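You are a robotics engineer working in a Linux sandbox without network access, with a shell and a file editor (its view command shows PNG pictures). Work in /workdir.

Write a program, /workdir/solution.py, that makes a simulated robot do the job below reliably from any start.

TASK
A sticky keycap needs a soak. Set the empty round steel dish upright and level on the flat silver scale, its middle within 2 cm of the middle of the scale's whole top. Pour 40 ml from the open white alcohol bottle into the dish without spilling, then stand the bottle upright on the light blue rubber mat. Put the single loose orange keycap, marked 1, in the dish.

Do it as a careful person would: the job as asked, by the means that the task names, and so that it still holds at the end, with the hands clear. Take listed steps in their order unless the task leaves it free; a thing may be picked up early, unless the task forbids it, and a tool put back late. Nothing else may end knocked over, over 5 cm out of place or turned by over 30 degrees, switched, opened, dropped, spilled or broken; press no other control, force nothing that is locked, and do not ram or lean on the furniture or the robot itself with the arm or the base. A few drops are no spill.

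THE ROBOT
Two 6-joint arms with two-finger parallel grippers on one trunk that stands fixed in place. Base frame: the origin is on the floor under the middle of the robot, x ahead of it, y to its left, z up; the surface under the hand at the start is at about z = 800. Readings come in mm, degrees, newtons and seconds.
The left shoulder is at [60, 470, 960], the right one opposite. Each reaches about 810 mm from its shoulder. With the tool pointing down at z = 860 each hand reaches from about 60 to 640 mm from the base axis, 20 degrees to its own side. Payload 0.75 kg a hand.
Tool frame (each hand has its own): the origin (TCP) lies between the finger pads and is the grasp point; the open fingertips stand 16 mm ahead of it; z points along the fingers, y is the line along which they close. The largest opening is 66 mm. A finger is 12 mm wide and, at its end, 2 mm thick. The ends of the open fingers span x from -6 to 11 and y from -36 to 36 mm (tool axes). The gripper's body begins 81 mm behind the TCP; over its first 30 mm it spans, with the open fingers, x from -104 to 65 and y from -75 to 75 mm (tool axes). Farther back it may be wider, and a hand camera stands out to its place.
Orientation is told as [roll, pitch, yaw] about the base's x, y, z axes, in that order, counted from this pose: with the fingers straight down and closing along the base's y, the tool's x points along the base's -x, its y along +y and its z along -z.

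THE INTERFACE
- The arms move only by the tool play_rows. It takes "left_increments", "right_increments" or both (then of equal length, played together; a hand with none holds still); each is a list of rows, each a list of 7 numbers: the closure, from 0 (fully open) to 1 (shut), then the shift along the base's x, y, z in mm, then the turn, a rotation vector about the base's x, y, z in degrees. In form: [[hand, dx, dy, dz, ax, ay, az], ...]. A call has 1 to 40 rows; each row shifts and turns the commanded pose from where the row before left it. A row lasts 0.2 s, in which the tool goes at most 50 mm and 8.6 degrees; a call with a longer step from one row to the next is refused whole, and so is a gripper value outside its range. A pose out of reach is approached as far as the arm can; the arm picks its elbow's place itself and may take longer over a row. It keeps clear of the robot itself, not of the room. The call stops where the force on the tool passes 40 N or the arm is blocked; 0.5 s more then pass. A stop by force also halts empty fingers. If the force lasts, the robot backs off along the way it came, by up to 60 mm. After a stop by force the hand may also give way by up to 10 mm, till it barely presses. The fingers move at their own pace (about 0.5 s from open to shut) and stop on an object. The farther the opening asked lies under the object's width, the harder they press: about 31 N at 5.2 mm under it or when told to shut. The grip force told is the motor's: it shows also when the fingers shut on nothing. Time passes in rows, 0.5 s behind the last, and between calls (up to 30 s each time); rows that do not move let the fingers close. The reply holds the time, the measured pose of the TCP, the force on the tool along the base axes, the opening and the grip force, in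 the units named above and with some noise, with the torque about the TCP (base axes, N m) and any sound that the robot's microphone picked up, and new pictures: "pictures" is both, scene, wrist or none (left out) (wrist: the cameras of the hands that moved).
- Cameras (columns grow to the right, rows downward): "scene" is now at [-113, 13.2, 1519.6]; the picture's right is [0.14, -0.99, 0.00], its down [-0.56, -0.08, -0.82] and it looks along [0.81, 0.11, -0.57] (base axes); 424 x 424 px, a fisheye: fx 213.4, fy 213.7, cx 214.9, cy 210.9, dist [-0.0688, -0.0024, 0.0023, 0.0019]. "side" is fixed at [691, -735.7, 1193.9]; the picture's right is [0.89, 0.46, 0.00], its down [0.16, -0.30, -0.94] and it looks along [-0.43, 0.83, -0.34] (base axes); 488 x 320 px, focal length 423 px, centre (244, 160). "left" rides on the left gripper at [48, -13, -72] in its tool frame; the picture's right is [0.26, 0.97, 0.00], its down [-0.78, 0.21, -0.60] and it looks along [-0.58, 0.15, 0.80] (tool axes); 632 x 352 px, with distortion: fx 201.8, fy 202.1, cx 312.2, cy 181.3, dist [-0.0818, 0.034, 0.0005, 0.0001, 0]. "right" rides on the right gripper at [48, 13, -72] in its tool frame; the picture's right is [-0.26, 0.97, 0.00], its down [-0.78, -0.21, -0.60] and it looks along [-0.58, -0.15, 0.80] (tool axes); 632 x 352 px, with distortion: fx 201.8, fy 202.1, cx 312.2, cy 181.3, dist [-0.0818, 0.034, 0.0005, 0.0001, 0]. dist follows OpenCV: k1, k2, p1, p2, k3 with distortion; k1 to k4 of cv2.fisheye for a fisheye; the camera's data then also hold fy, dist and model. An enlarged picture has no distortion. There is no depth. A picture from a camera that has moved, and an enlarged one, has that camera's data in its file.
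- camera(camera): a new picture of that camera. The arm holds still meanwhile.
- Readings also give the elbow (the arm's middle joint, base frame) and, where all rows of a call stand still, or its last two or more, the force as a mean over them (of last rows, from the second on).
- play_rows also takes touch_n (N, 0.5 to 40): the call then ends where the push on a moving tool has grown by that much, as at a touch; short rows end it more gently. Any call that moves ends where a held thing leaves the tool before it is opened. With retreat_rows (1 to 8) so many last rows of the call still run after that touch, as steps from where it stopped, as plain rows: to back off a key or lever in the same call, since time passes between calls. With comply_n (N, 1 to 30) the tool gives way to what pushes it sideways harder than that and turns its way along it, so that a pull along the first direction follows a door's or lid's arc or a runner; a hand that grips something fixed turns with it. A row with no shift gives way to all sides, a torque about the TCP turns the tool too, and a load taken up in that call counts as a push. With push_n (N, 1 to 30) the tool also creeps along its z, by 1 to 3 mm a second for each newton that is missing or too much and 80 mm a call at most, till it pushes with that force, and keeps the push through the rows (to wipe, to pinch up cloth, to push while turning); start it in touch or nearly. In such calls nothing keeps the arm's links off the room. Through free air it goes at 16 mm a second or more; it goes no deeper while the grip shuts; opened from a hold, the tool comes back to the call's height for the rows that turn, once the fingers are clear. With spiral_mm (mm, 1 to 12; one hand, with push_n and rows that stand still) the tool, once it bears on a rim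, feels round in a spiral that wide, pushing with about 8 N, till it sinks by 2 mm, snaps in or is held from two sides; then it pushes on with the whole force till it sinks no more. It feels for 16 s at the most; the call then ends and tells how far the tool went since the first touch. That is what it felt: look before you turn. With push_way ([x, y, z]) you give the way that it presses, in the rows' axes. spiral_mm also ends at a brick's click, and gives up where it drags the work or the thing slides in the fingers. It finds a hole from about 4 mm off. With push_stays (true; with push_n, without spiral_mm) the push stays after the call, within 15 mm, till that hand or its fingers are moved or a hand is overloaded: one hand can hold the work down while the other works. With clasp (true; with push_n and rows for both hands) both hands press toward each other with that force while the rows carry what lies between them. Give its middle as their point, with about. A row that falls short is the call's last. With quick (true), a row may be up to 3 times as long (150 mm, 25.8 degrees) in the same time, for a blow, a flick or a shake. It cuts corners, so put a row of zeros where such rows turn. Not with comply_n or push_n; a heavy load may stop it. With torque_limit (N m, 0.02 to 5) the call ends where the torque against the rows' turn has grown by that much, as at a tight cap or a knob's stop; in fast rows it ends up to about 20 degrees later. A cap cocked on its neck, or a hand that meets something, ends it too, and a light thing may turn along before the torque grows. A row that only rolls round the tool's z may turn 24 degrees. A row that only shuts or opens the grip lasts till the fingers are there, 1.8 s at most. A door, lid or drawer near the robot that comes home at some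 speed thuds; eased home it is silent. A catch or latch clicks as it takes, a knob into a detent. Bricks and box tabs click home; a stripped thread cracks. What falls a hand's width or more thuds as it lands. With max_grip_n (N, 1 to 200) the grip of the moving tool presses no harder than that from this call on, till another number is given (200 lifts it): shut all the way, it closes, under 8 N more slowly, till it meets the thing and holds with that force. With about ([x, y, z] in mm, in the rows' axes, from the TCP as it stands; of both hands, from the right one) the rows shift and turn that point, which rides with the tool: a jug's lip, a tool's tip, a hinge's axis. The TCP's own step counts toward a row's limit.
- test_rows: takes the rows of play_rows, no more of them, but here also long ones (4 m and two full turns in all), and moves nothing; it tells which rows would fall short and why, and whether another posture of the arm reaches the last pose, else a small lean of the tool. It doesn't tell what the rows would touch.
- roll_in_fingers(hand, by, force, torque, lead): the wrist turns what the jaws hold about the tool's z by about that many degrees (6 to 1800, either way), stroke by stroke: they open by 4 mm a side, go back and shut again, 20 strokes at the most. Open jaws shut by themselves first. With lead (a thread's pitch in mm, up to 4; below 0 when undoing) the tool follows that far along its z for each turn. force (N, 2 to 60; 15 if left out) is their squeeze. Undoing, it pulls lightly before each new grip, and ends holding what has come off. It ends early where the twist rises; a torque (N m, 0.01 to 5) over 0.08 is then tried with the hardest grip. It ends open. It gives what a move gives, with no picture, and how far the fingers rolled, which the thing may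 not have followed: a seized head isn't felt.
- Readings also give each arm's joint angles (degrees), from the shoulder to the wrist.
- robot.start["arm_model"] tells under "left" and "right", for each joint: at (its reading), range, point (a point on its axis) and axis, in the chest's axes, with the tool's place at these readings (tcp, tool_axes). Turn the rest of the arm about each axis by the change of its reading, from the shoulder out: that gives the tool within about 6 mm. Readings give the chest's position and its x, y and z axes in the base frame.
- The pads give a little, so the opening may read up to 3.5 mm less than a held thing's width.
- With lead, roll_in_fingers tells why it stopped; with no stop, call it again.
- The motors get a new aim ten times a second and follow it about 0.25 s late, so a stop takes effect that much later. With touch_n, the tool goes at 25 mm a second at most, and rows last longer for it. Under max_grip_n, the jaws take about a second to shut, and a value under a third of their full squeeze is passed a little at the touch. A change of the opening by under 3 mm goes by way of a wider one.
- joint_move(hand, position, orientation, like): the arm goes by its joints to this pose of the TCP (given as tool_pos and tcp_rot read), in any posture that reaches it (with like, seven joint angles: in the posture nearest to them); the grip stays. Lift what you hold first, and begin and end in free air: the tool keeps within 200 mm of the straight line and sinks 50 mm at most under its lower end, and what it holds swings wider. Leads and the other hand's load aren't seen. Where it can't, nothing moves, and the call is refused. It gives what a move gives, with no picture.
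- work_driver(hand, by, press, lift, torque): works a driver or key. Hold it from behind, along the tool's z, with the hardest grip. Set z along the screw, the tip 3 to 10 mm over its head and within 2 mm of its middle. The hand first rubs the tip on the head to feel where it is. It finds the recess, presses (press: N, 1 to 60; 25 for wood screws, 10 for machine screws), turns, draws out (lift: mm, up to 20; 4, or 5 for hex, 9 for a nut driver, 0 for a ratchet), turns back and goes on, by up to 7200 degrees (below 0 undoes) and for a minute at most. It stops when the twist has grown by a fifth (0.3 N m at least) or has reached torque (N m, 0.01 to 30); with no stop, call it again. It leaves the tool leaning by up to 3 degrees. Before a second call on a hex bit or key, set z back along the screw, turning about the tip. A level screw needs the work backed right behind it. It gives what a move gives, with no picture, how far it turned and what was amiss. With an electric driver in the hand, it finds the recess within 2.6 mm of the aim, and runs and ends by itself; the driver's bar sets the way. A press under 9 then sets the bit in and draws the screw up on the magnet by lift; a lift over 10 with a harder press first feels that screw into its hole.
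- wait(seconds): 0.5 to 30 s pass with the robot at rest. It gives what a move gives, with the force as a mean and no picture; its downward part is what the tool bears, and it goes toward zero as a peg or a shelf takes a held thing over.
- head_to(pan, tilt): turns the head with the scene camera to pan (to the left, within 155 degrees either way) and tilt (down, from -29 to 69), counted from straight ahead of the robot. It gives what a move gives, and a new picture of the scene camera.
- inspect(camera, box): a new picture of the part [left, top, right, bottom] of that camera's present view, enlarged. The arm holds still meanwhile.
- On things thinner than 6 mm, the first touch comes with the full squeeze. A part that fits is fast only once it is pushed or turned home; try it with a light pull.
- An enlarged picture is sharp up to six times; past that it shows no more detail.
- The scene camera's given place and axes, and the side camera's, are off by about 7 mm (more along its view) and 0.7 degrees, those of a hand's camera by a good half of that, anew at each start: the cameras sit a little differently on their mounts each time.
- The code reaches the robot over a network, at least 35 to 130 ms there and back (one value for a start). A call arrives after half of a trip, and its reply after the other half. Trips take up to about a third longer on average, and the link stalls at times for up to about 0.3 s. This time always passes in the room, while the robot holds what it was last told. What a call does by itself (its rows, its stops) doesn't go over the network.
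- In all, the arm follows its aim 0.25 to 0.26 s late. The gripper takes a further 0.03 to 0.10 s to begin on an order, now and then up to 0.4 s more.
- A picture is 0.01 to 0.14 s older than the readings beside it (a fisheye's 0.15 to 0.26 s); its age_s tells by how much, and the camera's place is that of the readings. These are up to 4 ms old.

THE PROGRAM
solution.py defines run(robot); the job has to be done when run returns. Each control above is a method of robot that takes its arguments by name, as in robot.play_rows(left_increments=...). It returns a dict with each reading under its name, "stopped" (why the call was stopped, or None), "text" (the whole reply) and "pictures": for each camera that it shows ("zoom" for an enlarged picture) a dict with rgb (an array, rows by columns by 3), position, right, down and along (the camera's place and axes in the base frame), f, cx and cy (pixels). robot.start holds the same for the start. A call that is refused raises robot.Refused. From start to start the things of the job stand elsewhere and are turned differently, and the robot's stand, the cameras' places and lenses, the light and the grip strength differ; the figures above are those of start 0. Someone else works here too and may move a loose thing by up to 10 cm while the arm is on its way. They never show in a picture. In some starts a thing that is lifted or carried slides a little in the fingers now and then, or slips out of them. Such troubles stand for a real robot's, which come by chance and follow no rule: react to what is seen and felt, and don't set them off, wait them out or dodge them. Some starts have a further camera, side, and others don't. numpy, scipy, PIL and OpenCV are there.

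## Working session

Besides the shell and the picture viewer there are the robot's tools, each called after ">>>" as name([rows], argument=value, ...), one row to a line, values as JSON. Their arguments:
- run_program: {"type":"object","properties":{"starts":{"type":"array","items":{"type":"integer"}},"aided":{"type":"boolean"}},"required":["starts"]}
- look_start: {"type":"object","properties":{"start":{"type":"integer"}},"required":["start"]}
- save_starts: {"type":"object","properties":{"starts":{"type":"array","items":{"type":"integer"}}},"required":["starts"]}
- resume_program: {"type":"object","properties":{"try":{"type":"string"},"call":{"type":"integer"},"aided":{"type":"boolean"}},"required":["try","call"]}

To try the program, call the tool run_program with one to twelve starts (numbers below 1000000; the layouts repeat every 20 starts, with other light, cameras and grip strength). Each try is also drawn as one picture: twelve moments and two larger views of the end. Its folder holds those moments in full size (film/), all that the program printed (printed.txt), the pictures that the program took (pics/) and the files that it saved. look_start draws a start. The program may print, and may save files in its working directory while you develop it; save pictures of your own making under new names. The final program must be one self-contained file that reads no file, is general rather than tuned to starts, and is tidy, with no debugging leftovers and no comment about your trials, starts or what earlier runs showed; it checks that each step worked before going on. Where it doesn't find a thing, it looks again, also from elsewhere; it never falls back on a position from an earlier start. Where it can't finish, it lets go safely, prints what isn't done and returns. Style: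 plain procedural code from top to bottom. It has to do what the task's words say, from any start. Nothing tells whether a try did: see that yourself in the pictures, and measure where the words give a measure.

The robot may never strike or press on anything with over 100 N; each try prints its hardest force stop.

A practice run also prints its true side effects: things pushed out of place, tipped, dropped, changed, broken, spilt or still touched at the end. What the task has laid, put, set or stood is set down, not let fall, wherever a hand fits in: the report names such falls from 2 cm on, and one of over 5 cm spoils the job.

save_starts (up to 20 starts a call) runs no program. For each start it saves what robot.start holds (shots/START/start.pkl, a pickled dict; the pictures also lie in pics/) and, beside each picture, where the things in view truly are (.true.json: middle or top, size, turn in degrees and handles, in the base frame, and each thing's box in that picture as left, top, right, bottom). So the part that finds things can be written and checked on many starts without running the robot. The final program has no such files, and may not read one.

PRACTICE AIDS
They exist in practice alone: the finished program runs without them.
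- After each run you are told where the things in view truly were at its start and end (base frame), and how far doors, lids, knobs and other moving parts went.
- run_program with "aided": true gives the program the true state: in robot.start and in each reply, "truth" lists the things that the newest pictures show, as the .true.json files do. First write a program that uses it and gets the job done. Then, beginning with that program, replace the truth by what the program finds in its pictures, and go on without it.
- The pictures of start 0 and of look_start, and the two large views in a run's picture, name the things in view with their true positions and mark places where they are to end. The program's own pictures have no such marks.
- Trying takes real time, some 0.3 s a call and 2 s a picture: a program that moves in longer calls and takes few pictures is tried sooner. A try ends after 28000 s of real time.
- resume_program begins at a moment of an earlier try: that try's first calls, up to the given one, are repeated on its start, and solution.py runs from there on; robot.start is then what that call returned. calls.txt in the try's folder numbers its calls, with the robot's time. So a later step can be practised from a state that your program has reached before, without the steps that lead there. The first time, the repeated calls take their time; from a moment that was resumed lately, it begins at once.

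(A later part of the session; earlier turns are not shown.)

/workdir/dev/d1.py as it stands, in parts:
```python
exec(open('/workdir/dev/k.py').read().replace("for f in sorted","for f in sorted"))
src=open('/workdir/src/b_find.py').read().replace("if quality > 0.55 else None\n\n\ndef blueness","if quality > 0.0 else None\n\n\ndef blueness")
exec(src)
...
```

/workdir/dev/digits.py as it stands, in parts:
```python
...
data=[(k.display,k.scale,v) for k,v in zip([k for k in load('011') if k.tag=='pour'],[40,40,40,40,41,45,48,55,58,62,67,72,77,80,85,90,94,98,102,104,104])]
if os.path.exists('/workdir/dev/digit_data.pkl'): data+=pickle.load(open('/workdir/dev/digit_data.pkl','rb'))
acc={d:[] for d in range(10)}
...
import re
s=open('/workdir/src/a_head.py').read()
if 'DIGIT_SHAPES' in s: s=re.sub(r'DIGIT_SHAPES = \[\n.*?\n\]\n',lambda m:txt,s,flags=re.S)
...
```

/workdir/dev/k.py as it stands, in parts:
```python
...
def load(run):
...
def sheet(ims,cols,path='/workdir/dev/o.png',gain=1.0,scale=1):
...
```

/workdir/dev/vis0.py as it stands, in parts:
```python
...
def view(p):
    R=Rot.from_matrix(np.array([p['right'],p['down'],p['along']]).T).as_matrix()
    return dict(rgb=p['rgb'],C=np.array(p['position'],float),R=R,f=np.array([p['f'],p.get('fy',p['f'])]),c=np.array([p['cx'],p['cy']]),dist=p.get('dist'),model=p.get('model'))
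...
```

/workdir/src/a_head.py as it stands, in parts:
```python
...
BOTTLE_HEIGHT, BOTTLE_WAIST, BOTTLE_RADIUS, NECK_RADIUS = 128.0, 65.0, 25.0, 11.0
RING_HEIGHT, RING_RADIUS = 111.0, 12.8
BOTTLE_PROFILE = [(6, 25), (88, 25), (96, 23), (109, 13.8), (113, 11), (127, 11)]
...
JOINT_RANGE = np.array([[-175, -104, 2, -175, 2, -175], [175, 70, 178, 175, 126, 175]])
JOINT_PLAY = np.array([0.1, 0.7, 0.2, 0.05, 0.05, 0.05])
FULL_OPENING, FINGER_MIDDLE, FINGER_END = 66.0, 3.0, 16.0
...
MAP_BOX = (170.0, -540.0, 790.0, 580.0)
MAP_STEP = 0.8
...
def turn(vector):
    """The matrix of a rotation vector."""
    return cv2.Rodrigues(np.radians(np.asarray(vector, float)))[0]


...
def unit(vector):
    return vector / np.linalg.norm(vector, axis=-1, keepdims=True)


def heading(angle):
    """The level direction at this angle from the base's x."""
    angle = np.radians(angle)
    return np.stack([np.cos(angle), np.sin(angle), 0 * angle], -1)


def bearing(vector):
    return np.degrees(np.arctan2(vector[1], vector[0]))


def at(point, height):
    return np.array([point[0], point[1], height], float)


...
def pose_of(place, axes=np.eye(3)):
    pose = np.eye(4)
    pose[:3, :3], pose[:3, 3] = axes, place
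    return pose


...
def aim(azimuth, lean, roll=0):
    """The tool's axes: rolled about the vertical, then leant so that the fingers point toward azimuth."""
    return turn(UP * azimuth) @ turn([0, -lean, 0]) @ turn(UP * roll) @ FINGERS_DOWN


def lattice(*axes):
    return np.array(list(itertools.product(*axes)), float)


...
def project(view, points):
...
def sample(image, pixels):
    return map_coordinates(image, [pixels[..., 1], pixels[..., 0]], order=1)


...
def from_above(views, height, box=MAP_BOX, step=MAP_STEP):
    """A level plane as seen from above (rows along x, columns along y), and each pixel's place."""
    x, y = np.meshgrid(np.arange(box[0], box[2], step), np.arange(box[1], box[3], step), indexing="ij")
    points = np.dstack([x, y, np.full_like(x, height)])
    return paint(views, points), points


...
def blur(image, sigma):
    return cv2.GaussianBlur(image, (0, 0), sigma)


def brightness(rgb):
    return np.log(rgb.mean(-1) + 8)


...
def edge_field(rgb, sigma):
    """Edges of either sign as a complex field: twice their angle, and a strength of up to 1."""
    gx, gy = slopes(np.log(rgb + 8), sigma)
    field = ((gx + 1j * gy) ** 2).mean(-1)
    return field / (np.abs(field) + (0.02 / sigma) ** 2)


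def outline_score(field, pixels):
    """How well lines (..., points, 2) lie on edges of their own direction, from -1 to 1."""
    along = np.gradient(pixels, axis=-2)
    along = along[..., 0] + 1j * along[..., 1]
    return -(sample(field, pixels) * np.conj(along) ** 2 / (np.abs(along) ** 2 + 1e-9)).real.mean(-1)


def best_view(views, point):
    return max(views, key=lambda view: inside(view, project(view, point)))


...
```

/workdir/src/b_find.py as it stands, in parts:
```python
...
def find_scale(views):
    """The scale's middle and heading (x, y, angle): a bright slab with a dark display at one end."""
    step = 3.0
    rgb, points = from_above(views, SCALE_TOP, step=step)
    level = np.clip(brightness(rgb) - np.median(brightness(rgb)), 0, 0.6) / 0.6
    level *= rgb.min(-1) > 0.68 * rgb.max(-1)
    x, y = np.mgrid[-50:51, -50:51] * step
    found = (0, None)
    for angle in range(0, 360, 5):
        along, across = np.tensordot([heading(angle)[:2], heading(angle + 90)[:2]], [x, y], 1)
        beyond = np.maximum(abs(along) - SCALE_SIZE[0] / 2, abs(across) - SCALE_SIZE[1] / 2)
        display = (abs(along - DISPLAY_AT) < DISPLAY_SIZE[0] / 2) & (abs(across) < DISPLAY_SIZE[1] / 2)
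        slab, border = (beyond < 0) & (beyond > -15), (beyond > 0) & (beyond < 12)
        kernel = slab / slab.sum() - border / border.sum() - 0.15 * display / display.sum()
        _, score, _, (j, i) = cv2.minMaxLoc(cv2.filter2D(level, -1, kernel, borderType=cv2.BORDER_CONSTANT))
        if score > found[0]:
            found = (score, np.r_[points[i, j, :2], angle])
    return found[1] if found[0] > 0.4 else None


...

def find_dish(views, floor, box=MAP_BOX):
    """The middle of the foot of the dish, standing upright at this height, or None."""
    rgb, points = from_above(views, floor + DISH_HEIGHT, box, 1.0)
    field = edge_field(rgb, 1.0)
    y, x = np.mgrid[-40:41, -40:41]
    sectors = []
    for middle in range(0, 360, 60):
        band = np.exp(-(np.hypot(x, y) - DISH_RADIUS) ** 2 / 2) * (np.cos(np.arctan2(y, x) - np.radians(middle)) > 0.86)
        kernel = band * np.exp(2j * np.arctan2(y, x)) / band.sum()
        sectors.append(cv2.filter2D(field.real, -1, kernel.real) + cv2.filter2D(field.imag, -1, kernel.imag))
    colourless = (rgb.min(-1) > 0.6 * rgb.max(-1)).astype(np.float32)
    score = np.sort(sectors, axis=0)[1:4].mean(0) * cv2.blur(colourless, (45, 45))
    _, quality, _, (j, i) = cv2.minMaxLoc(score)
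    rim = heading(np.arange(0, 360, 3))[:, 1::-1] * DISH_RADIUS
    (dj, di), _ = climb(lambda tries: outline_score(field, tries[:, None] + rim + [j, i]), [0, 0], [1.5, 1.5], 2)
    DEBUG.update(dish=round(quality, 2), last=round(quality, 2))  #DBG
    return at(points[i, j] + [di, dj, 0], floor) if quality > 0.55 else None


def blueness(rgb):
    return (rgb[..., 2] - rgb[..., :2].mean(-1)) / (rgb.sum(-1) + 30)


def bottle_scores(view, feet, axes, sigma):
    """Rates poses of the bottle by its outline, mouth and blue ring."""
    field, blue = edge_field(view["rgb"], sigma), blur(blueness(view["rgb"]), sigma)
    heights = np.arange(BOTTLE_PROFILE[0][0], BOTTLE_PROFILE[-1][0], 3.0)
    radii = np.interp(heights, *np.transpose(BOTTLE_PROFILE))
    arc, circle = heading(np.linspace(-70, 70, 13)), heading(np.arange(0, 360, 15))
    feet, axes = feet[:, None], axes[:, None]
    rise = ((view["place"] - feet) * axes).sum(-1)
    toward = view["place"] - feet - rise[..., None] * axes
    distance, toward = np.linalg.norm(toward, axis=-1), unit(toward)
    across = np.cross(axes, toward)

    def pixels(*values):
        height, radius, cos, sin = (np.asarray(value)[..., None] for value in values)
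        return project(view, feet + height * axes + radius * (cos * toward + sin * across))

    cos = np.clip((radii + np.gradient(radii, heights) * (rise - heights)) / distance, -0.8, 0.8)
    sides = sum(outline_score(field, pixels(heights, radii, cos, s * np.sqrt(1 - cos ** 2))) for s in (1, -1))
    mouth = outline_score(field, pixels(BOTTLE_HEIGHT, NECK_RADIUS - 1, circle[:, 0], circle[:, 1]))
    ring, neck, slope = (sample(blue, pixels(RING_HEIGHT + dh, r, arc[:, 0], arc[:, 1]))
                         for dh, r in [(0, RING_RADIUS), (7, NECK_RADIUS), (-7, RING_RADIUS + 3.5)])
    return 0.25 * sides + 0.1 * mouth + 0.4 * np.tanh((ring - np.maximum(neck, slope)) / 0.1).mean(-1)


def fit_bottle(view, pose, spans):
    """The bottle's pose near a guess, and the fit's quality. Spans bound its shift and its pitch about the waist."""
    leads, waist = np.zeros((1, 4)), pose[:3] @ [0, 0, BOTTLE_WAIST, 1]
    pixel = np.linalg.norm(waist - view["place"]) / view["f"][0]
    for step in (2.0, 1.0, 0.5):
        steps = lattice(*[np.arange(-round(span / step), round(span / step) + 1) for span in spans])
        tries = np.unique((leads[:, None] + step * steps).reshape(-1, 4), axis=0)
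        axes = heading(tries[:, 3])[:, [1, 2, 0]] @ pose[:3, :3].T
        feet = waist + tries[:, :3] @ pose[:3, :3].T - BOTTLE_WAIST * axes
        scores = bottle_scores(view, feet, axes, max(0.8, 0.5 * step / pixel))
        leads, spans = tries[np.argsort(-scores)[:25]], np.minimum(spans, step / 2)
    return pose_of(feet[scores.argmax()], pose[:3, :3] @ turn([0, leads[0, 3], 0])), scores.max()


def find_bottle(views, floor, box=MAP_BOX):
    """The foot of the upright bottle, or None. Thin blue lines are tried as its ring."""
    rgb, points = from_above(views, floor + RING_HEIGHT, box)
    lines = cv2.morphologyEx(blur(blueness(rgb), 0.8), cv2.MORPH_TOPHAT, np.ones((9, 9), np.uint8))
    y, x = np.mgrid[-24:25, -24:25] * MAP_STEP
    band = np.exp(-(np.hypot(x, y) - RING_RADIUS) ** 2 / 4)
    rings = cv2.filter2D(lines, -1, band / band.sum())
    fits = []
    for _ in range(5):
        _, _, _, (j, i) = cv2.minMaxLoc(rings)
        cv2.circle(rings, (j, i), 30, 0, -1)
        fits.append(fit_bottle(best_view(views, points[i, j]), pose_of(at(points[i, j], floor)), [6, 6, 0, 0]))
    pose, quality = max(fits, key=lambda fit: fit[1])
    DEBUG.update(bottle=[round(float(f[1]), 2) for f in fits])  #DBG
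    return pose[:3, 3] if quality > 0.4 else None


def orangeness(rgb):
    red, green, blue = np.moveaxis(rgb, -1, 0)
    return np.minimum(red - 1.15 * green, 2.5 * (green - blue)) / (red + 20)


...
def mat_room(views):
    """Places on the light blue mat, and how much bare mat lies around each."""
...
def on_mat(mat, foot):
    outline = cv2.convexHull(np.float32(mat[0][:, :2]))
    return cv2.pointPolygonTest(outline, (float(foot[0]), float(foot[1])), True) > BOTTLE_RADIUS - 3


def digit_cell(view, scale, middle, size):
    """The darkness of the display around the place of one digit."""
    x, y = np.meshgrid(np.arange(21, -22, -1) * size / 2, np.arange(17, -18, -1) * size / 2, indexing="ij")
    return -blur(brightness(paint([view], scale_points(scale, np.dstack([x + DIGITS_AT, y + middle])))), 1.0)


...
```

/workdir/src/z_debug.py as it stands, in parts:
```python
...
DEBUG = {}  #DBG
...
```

```bash
cd /workdir && cat > dev/lay.py <<'E'
import json,glob
for s in range(20):
    T={}
    for f in glob.glob(f'/workdir/shots/{s}/pics/*.true.json'):
        j=json.load(open(f))
        for t in (j['things'] if isinstance(j,dict) and 'things' in j else j): T.setdefault(t['name'],t)
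    print(s,' '.join('%s %s %d|'%(n.split()[-1],[int(x) for x in T[n]['centre'][:2]],T[n].get('yaw',0)) for n in ['rinsing dish','parts scale','alcohol bottle','number keycap','silicone mat'] if n in T))
E
python3 dev/lay.py
```

```text
0 dish [269, 287] -34| scale [350, 70] -90| bottle [384, -64] 58| keycap [330, -200] -90| mat [590, 0] -89|
1 dish [251, 324] 137| scale [350, 120] -90| bottle [260, -81] -117| keycap [330, -150] -90| mat [589, 18] 88|
2 dish [253, 344] 18| scale [350, 70] -90| bottle [268, -244] 173| keycap [330, -200] -90| mat [590, 0] -89|
3 dish [324, 324] 40| scale [350, 120] -90| bottle [401, -97] 175| keycap [330, -150] -90| mat [590, 50] -89|
4 dish [441, 299] -179| scale [350, 70] -90| bottle [265, -223] 150| keycap [330, -200] -90| mat [590, 0] -89|
5 dish [290, 281] -146| scale [350, 70] -90| bottle [266, -208] -15| keycap [330, -200] -90| mat [590, 0] -89|
6 dish [307, 303] 34| scale [350, 70] -90| bottle [385, -172] 26| keycap [330, -200] -90| mat [590, 0] -89|
7 dish [340, 260] -166| scale [350, 20] -90| bottle [264, -168] -115| keycap [330, -250] -90| mat [590, -50] -89|
8 dish [435, 409] 39| scale [350, 120] -90| bottle [442, -128] -7| keycap [330, -150] -90| mat [590, 50] -89|
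9 dish [359, 293] -25| scale [350, 20] -90| bottle [248, -237] 178| keycap [330, -250] -90| mat [590, -50] -89|
10 dish [282, 368] -96| scale [350, 70] -90| bottle [240, -73] 52| keycap [330, -200] -90| mat [590, 0] -89|
11 dish [256, 267] 69| scale [350, 70] -90| bottle [327, -253] 97| keycap [330, -200] -90| mat [590, 0] -89|
12 dish [446, 312] 168| scale [350, 70] -90| bottle [314, -115] 154| keycap [330, -200] -90| mat [590, 0] -89|
13 dish [379, 323] -83| scale [350, 70] -90| bottle [421, -86] 31| keycap [330, -200] -90| mat [590, 0] -89|
14 dish [482, 263] 93| scale [400, 20] -90| bottle [468, -263] -20| keycap [380, -250] -90| mat [640, -50] -89|
15 dish [391, 317] 27| scale [350, 70] -90| bottle [434, -220] 38| keycap [330, -200] -90| mat [590, 0] -89|
16 dish [373, 231] 97| scale [350, 70] -90| bottle [403, -254] 3| keycap [330, -200] -90| mat [590, 0] -89|
17 dish [260, 218] -15| scale [350, 70] -90| bottle [349, -102] 113| keycap [330, -200] -90| mat [590, 0] -89|
18 dish [267, 386] 138| scale [350, 120] -90| bottle [252, -72] 152| keycap [330, -150] -90| mat [590, 50] -89|
19 dish [472, 392] -164| scale [400, 120] -90| bottle [291, -15] -23| keycap [380, -150] -90| mat [640, 50] -89|
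```

```bash
cd /workdir && cat > dev/dd.py <<'E'
exec(open('/workdir/dev/k.py').read())
data=[]; ims=[]
for run in ['013','014_start41','014_start42','014_start43','014_start44','014_start59']:
    R=[r for r in load(run) if r.tag=='display']
    print(run,[r.grams for r in R], 'least fit %.2f'%min(r.fits[:,1].min() for r in R))
    seen={}
    for r in R:
        if r.grams is not None and seen.get(r.grams,0)<1:
            seen[r.grams]=1; data.append((r.view,r.scale,r.grams))
            im=np.hstack([digit_cell(r.view,r.scale,m,1) for m in (16.3,4.3)]); im=255-255*(im-im.min())/np.ptp(im)
            im=np.vstack([im,np.full((14,im.shape[1]),255)]).astype(np.uint8); cv2.putText(im,str(r.grams),(20,55),0,0.45,0); ims.append(im)
pickle.dump(data,open('/workdir/dev/digit_data.pkl','wb'))
sheet(ims,14)
E
python3 dev/dd.py
```

```text
013 [40, 40, 40, 40, 40, 40, 40, 40, 40, 40, 40, 44, 46, 51, 57, 64, 69, 74, 74, 74, 75, 75, 75, 75, 75] least fit 0.92
014_start41 [40, 40, 40, 40, 40, 40, 40, 40, 40, 40, 40, 44, 47, 48, 50, 51, 52, 53, 54, 55, 55, 55, 56, 57, 58, 58, 59, 59, 59, 60, 61, 62, 63, 63, 63, 63, 63, 63, 63, 64, 65, 66, 67, 67, 67, 67, 67, 67, 68, 69, 70, 70, 71, 71, 71, 71, 71, 71, 71, 71, 72, 72] least fit 0.91
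014_start42 [40, 40, 40, 40, 40, 40, 40, 40, 40, 40, 40, 50, 53, 55, 57, 57, 58, 58, 59, 59, 59, 61, 64, 65, 66, 67, 67, 68, 68, 69, 69, 69, 70, 70, 70, 71, 71, 71, 71, 70, 70, 71, 71] least fit 0.91
014_start43 [40, 40, 40, 40, 40, 40, 40, 40, 40, 40, 40, 49, 53, 55, 57, 58, 59, 59, 59, 60, 60, 62, 64, 65, 66, 66, 66, 67, 67, 67, 69, 70, 71, 71, 72, 72, 73, 73, 73, 72, 72, 73, 73] least fit 0.90
014_start44 [40, 40, 40, 40, 40, 40, 40, 40, 40, 40, 43, 45, 47, 48, 48, 48, 49, 49, 50, 50, 53, 54, 55, 56, 56, 57, 57, 57, 57, 59, 61, 63, 63, 64, 64, 64, 64, 65, 65, 67, 68, 69, 69, 70, 70, 71, 71, 70, 70, 71, 71] least fit 0.90
014_start59 [40, 40, 40, 40, 40, 40, 40, 40, 40, 40, 41, 42, 44, 45, 45, 45, 44, 44, 44, 44, 48, 49, 51, 52, 52, 51, 51, 51, 51, 55, 56, 58, 58, 59, 59, 59, 58, 58, 60, 61, 62, 63, 63, 64, 64, 65, 66, 67, 67, 67, 67, 67, 67, 67, 67, 67, 69, 70, 71, 71, 72, 72, 73, 73, 73, 74, 74, 75, 75] least fit 0.91
```

View /workdir/dev/o.png

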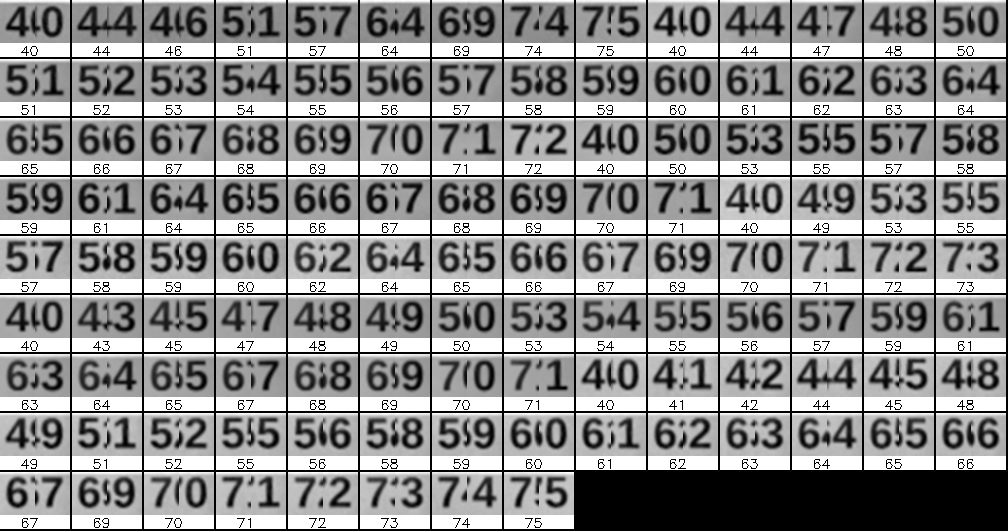

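```bash
cd /workdir && python3 dev/digits.py && cp -r src dev/src_v1 && python3 - <<'E'
import re
p='/workdir/src/b_find.py'; s=open(p).read()
a=s.index('def bottle_scores'); b=s.index('def orangeness')
s=s[:a]+'''def bottle_scores(view, feet, axes, sigma):
    """Rates poses of the bottle by its outline, mouth, foot and blue ring."""
    field, blue = edge_field(view["rgb"], sigma), blur(blueness(view["rgb"]), sigma)
    heights = np.arange(BOTTLE_PROFILE[0][0], BOTTLE_PROFILE[-1][0], 3.0)
    radii = np.interp(heights, *np.transpose(BOTTLE_PROFILE))
    arc, circle = heading(np.linspace(-70, 70, 13)).T[:2], heading(np.arange(0, 360, 15)).T[:2]
    feet, axes = feet[:, None], axes[:, None]
    rise = ((view["place"] - feet) * axes).sum(-1)
    toward = view["place"] - feet - rise[..., None] * axes
    distance, toward = np.linalg.norm(toward, axis=-1), unit(toward)
    across = np.cross(axes, toward)

    def pixels(*values):
        height, radius, cos, sin = (np.asarray(value)[..., None] for value in values)
        return project(view, feet + height * axes + radius * (cos * toward + sin * across))

    cos = np.clip((radii + np.gradient(radii, heights) * (rise - heights)) / distance, -0.8, 0.8)
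    sides = sum(outline_score(field, pixels(heights, radii, cos, s * np.sqrt(1 - cos ** 2))) for s in (1, -1))
    mouth = outline_score(field, pixels(BOTTLE_HEIGHT, NECK_RADIUS - 1, *circle))
    foot = outline_score(field, pixels(1.5, BOTTLE_RADIUS - 1, *arc))
    ring, neck, slope = (sample(blue, pixels(RING_HEIGHT + rise, radius, *arc))
                         for rise, radius in [(0, RING_RADIUS), (7, NECK_RADIUS), (-7, RING_RADIUS + 3.5)])
    return 0.25 * sides + 0.1 * (mouth + foot) + 0.4 * np.tanh((ring - np.maximum(neck, slope)) / 0.1).mean(-1)


def fit_bottle(views, pose, spans):
    """The bottle's pose near a guess, and the fit's quality.

    Spans bound the search: three shifts of its ring, and its leans toward x and y, all in its own axes.
    """
    leads, ring = np.zeros((1, 5)), pose[:3] @ [0, 0, RING_HEIGHT, 1]
    stages = [(2, [99, 99, 99, 0, 0]), (2, [2, 2, 2, 99, 99]), (1, 1), (1, 1), (0.5, 0.5)]
    for step, limits in stages:
        counts = np.round(np.minimum(spans, limits) / step)
        steps = step * lattice(*[np.arange(-count, count + 1) for count in counts])
        tries = np.unique((leads[:, None] + steps).reshape(-1, 5), axis=0)
        axes = unit(np.c_[np.radians(tries[:, 3:]), np.ones(len(tries))]) @ pose[:3, :3].T
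        feet = ring + tries[:, :3] @ pose[:3, :3].T - RING_HEIGHT * axes
        sigmas = [max(0.8, 0.5 * step * view["f"][0] / np.linalg.norm(ring - view["place"])) for view in views]
        scores = np.mean([bottle_scores(view, feet, axes, sigma) for view, sigma in zip(views, sigmas)], axis=0)
        leads = tries[np.argsort(-scores)[:16]]
    return pose_of(feet[scores.argmax()], pose[:3, :3] @ turn([-leads[0, 4], leads[0, 3], 0])), scores.max()


def find_bottle(views, floor, box=MAP_BOX):
    """The foot of the upright bottle, or None. Thin blue lines are tried as its ring."""
    rgb, points = from_above(views, floor + RING_HEIGHT, box)
    lines = cv2.morphologyEx(blur(blueness(rgb), 0.8), cv2.MORPH_TOPHAT, np.ones((9, 9), np.uint8))
    y, x = np.mgrid[-24:25, -24:25] * MAP_STEP
    band = np.exp(-(np.hypot(x, y) - RING_RADIUS) ** 2 / 4)
    rings = cv2.filter2D(lines, -1, band / band.sum())
    fits = []
    for _ in range(5):
        _, _, _, (j, i) = cv2.minMaxLoc(rings)
        cv2.circle(rings, (j, i), 30, 0, -1)
        fits.append(fit_bottle([best_view(views, points[i, j])], pose_of(at(points[i, j], floor)), [6, 6, 0, 0, 0]))
    pose, quality = max(fits, key=lambda fit: fit[1])
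    DEBUG.update(bottle=[round(float(f[1]), 2) for f in fits])  #DBG
    return pose[:3, 3] if quality > 0.45 else None


'''+s[b:]
s=s.replace('def find_dish(views, floor, box=MAP_BOX):','def find_dish(views, floor, box=MAP_BOX, least=0.55):')
s=s.replace('''        sectors.append(cv2.filter2D(field.real, -1, kernel.real) + cv2.filter2D(field.imag, -1, kernel.imag))''',
'''        sectors.append(correlate(field.real, kernel.real) + correlate(field.imag, kernel.imag))''')
s=s.replace('''return at(points[i, j] + [di, dj, 0], floor) if quality > 0.55 else None''','''return at(points[i, j] + [di, dj, 0], floor) if quality > least else None''')
s=s.replace('''cv2.minMaxLoc(cv2.filter2D(level, -1, kernel, borderType=cv2.BORDER_CONSTANT))''','''cv2.minMaxLoc(correlate(level, kernel))''')
s=s.replace('''cv2.filter2D(lines, -1, band / band.sum())''','''correlate(lines, band / band.sum())''')
s=s.replace('''    outline = cv2.convexHull(np.float32(mat[0][:, :2]))
''','''    outline = cv2.boxPoints(cv2.minAreaRect(np.float32(mat[0][:, :2])))
''')
open(p,'w').write(s)
p='/workdir/src/a_head.py'; s=open(p).read()
s=s.replace('''def brightness(rgb):''','''def correlate(image, kernel):
    return cv2.filter2D(image, -1, kernel, borderType=cv2.BORDER_CONSTANT)


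def brightness(rgb):''')
s=s.replace('JOINT_PLAY = np.array([0.1, 0.7, 0.2, 0.05, 0.05, 0.05])','JOINT_PLAY = np.array([0.1, 1.1, 0.35, 0.05, 0.05, 0.05])')
open(p,'w').write(s)
E
cat > dev/b1.py <<'E'
exec(open('/workdir/dev/k.py').read())
for s in sys.argv[1:]:
    R=load(f'014_start{s}')
    out=[]
    for r in [r for r in R if r.tag=='watch']:
        T={t['name']:t for t in r.truth}
        if 'rinsing dish' in T: dish=np.array(T['rinsing dish']['centre'])
        true=np.array(T['alcohol bottle']['centre'])-at(dish,0)
        t=time.time(); p,q=fit_bottle([r.view,r.head],r.guess,[22,22,16,4,4]); t=time.time()-t
        out.append('%.0f/%.0f/%.2f'%(np.linalg.norm(p[:3]@[0,0,64,1]-at(r.dish,0)-true),np.degrees(np.arccos(p[2,2]))-T['alcohol bottle']['tilt'],q))
    print(s,'watch',' '.join(out),'%.1fs'%t)
    out=[]
    for r in [r for r in R if r.tag=='inhand']:
        p,q=fit_bottle([r.view],np.linalg.inv(pose_of([8, 0, BOTTLE_WAIST], aim(0, 55))),[16,1,14,12,0])
        out.append('%s%.0f/%.2f'%(np.linalg.inv(p)[:3,3].round().astype(int),bearing(p[[2,0],2]*[-1,1]),q))
    print(s,'inhand',' '.join(out))
    for r in [r for r in R if r.tag in('survey','views')]:
        b=find_bottle(r.views,800); m=mat_room(r.views); print('   ',b,DEBUG['bottle'],on_mat(m,b),find_dish(r.views,800),DEBUG['dish'])
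E
python3 dev/b1.py 42 44 > /tmp/a.txt & python3 dev/b1.py 41 59 43 > /tmp/b.txt; wait; cat /tmp/a.txt /tmp/b.txt
```

```text
DIGIT_SHAPES = [
    "  .++.     ..+.     .++.     ..+.       .+.   .++++.    ..+.   .++++++.   .++.     .++.  ",
    " .#++#+   .+##.    +#++#+   +#++#+     .##+   +#++++   .+++#+  .+#####.  +#++#+   +#++#+ ",
    " ++. +#.  +++#.   .++. +#. .++  +#.    +##+   #+       +#. ++      .+#. .#+  +#. .#+ .+#.",
    ".#+  +#.  . +#.    ..  +#.  .   +#.   +++#+  .#+..    .#+          .#.   #+  +#. .#+  +#.",
    ".#+  .#.    +#.       .##     .+#+   .#..#+  .#####.  .#++++.     .#+    .#++#+  .#+  +#+",
    ".#+  .#+    +#.      .##.     +##.   ++ .#+  .++++##. .##++##.    +#.    .####+   +#++##+",
    ".#+  +#.    +#.     .##.      ..+#. +#...#+.      +#+ .#+  +#+   .#+    .#+  +#.  .++++#+",
    ".#+  +#.    +#.    .#+.    ...  +#+ +######+  .   .#+ .#+  .#+   +#+    .#+  .#+      +#.",
    " +#..##    .+#+.  .##+.... .#+..+#+ ....+#+. .#+..+#.  +#..+#.   +#.    .#+  +#+  ++..## ",
    " .####.  .+#####+ .######+  +####+.     .#+   +####+   .####+    ##.     +##+#+.  +####. ",
    "  .++.    .......  .......   .++.        ..    .++.     ..+.     ..       .++.     .+..  ",
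]
 {0: 23, 1: 14, 2: 11, 3: 10, 4: 44, 5: 55, 6: 52, 7: 35, 8: 15, 9: 17}
[(0.12, 0.89, 50, 50), (0.12, 0.89, 59, 59), (0.12, 0.9, 53, 53), (0.12, 0.9, 56, 56), (0.13, 0.9, 65, 65), (0.14, 0.92, 58, 58), (0.14, 0.92, 58, 58), (0.14, 0.92, 59, 59), (0.14, 0.93, 66, 66), (0.14, 0.93, 69, 69), (0.14, 0.94, 64, 64), (0.15, 0.9, 55, 55)] [] 0.89
42 watch 1/1/0.79 4/1/0.47 13/-0/0.43 2/1/0.48 2/1/0.48 1/0/0.50 2/-0/0.51 2/-0/0.54 1/0/0.55 1/1/0.56 1/1/0.55 1/1/0.71 1/-0/0.73 2/1/0.70 0.9s
42 inhand [ 8  1 65]-55/0.71 [ 8  1 65]-55/0.69 [ 9  1 66]-55/0.70 [ 9  2 66]-54/0.78 [ 9  2 66]-55/0.80 [ 9  2 67]-54/0.76 [ 9  2 66]-55/0.75 [ 9  2 67]-54/0.77 [ 8  2 66]-55/0.77 [ 9  2 66]-55/0.76 [ 9  2 66]-55/0.75 [ 9  2 66]-54/0.75 [ 8  2 65]-56/0.75 [ 8  1 66]-55/0.73 [ 9  0 66]-55/0.72 [ 8  1 66]-55/0.73
    [ 270.  -249.3  800. ] [0.85, 0.15, 0.1, 0.21, 0.03] False [248.  338.7 800. ] 0.77
    [ 270.  -249.3  800. ] [0.85, 0.13, 0.1, 0.21, 0.09] False [267.1 292.8 800. ] 0.82
    [ 270.  -249.3  800. ] [0.85, 0.14, 0.11, 0.21, 0.08] False [360.7  67.5 800. ] 0.91
    [585.  -98.9 800. ] [0.85, 0.15, 0.23, 0.08, 0.35] True [360.9  67.3 800. ] 0.92
    [585.  -98.9 800. ] [0.84, 0.14, 0.22, 0.03, 0.36] True [360.8  67.5 800. ] 0.9
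44 watch 0/0/0.55 1/-0/0.56 1/-0/0.44 1/1/0.42 2/1/0.41 1/1/0.43 1/-0/0.48 1/0/0.47 1/0/0.45 1/0/0.45 5/0/0.39 2/0/0.72 3/0/0.64 0.8s
44 inhand [ 8  0 66]-55/0.63 [ 8  0 65]-56/0.63 [ 8  0 65]-55/0.63 [ 7  0 65]-56/0.68 [ 8  0 66]-55/0.68 [ 8  0 66]-55/0.69 [ 9  0 66]-55/0.68 [ 8  0 67]-55/0.66 [ 8  0 66]-55/0.69 [ 8  0 67]-55/0.69 [ 8  0 66]-55/0.71 [ 8  0 65]-56/0.71 [ 8  0 65]-55/0.65 [ 9  0 66]-55/0.65 [ 8  0 65]-55/0.65
    [ 257.5 -232.   800. ] [0.81, 0.13, 0.09, 0.2, 0.04] False [438.5 288.3 800. ] 0.84
    [ 257.5 -232.   800. ] [0.81, 0.13, 0.09, 0.2, 0.04] False [438.5 288.3 800. ] 0.84
    [ 257.5 -232.   800. ] [0.81, 0.13, 0.09, 0.21, 0.04] False [438.5 288.3 800. ] 0.84
    [ 257.5 -232.   800. ] [0.81, 0.13, 0.09, 0.2, 0.04] False [356.3  61.5 800. ] 0.92
    [562.6 -92.  800. ] [0.77, 0.13, 0.09, 0.04, 0.35] True [356.3  61.5 800. ] 0.93
    [562.6 -92.  800. ] [0.77, 0.13, 0.09, 0.04, 0.35] True [356.3  61.5 800. ] 0.92
41 watch 1/0/0.76 1/-0/0.53 3/1/0.41 3/1/0.46 1/0/0.46 2/-0/0.44 2/-0/0.43 1/0/0.44 1/1/0.43 1/0/0.45 1/-0/0.46 1/-0/0.69 2/1/0.67 1/-0/0.65 1/1/0.69 1/-1/0.71 1/1/0.69 0.9s
41 inhand [ 9  0 65]-54/0.73 [10  2 65]-50/0.60 [10  2 66]-50/0.59 [10  2 65]-51/0.73 [ 9  2 64]-52/0.70 [10  2 66]-50/0.69 [ 9  2 65]-52/0.70 [ 9  2 65]-52/0.72 [ 9  2 65]-52/0.72 [ 9  2 65]-51/0.69 [ 9  2 66]-52/0.68 [ 9  2 65]-52/0.67 [10  2 66]-52/0.68 [15  0 67]-49/0.63 [14  0 67]-50/0.63 [14  0 66]-50/0.63 [ 9  0 65]-54/0.75 [ 9  0 66]-53/0.74 [ 9  0 65]-54/0.73 [10  0 66]-54/0.74 [ 9  0 65]-54/0.75
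    [256.7 -88.8 800. ] [0.82, 0.11, 0.15, -0.05, 0.22] False [248.7 316.7 800. ] 0.82
    [256.7 -88.8 800. ] [0.82, 0.12, 0.15, -0.04, 0.22] False [357.3 115.7 800. ] 0.91
    [ 521.2 -111.2  800. ] [0.8, 0.16, 0.15, -0.04, 0.06] False [357.3 115.7 800. ] 0.91
    [518.5 -29.6 800. ] [0.12, 0.84, 0.15, -0.05, 0.04] True [357.5 115.7 800. ] 0.91
    [518.5 -29.6 800. ] [0.12, 0.84, 0.15, -0.04, 0.06] True [357.3 115.7 800. ] 0.91
59 watch 1/-0/0.75 1/-0/0.55 2/1/0.43 5/-1/0.42 4/2/0.48 2/1/0.46 2/0/0.48 2/0/0.50 2/1/0.48 2/-0/0.45 3/1/0.69 2/-0/0.71 2/1/0.66 0.8s
59 inhand [ 7  0 65]-54/0.68 [ 7  0 65]-54/0.69 [ 7  0 64]-55/0.68 [ 8  0 67]-53/0.77 [ 7  0 66]-55/0.73 [ 8  0 67]-52/0.73 [ 8  0 67]-53/0.74 [ 7  0 67]-53/0.73 [ 7  0 67]-53/0.73 [ 7  0 65]-55/0.71 [ 8  0 67]-53/0.72 [ 7  0 67]-53/0.69 [ 7  0 65]-55/0.70 [ 8  0 66]-53/0.70 [ 8  0 66]-54/0.69
    [285.  -15.2 800. ] [0.88, 0.2, 0.17, -0.09, 0.33] False [467.3 391.5 800. ] 0.79
    [285.  -15.2 800. ] [0.88, 0.21, 0.18, -0.1, 0.33] False [408.5 121.5 800. ] 0.89
    [625.  -54.4 800. ] [0.81, 0.21, 0.17, -0.09, -0.01] True [408.7 121.2 800. ] 0.89
    [625.  -54.4 800. ] [0.81, 0.21, 0.17, -0.09, -0.02] True [406.7 117.5 800. ] 0.9
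43 watch 1/-0/0.77 2/-0/0.47 3/1/0.44 1/1/0.49 2/1/0.49 1/0/0.50 1/1/0.52 1/0/0.54 1/1/0.54 0/1/0.55 1/1/0.52 1/-1/0.67 1/0/0.71 1/-0/0.66 0.8s
43 inhand [ 9  0 67]-54/0.68 [ 9  0 66]-55/0.70 [ 9  0 66]-56/0.68 [10  0 68]-55/0.76 [ 9  0 66]-55/0.76 [ 9  0 67]-56/0.76 [ 9  0 68]-55/0.75 [ 9  0 68]-55/0.76 [ 9  0 68]-55/0.76 [10  0 68]-55/0.75 [ 9  0 68]-55/0.72 [10  0 68]-54/0.73 [ 9  0 67]-54/0.71 [10  0 67]-55/0.71 [10  0 67]-54/0.72 [10  0 67]-55/0.70
    [397.2 -94.7 800. ] [0.79, 0.15, 0.12, -0.04, 0.07] False [319.7 326.7 800. ] 0.82
    [397.2 -94.7 800. ] [0.8, 0.14, 0.14, -0.06, 0.18] False [355.8 125.  800. ] 0.9
    [575.4 -45.3 800. ] [0.84, 0.14, 0.13, -0.07, 0.0] True [356.2 124.6 800. ] 0.9
    [575.9 -45.3 800. ] [0.83, 0.16, 0.12, -0.05, -0.02] True [356.7 123.6 800. ] 0.9
```

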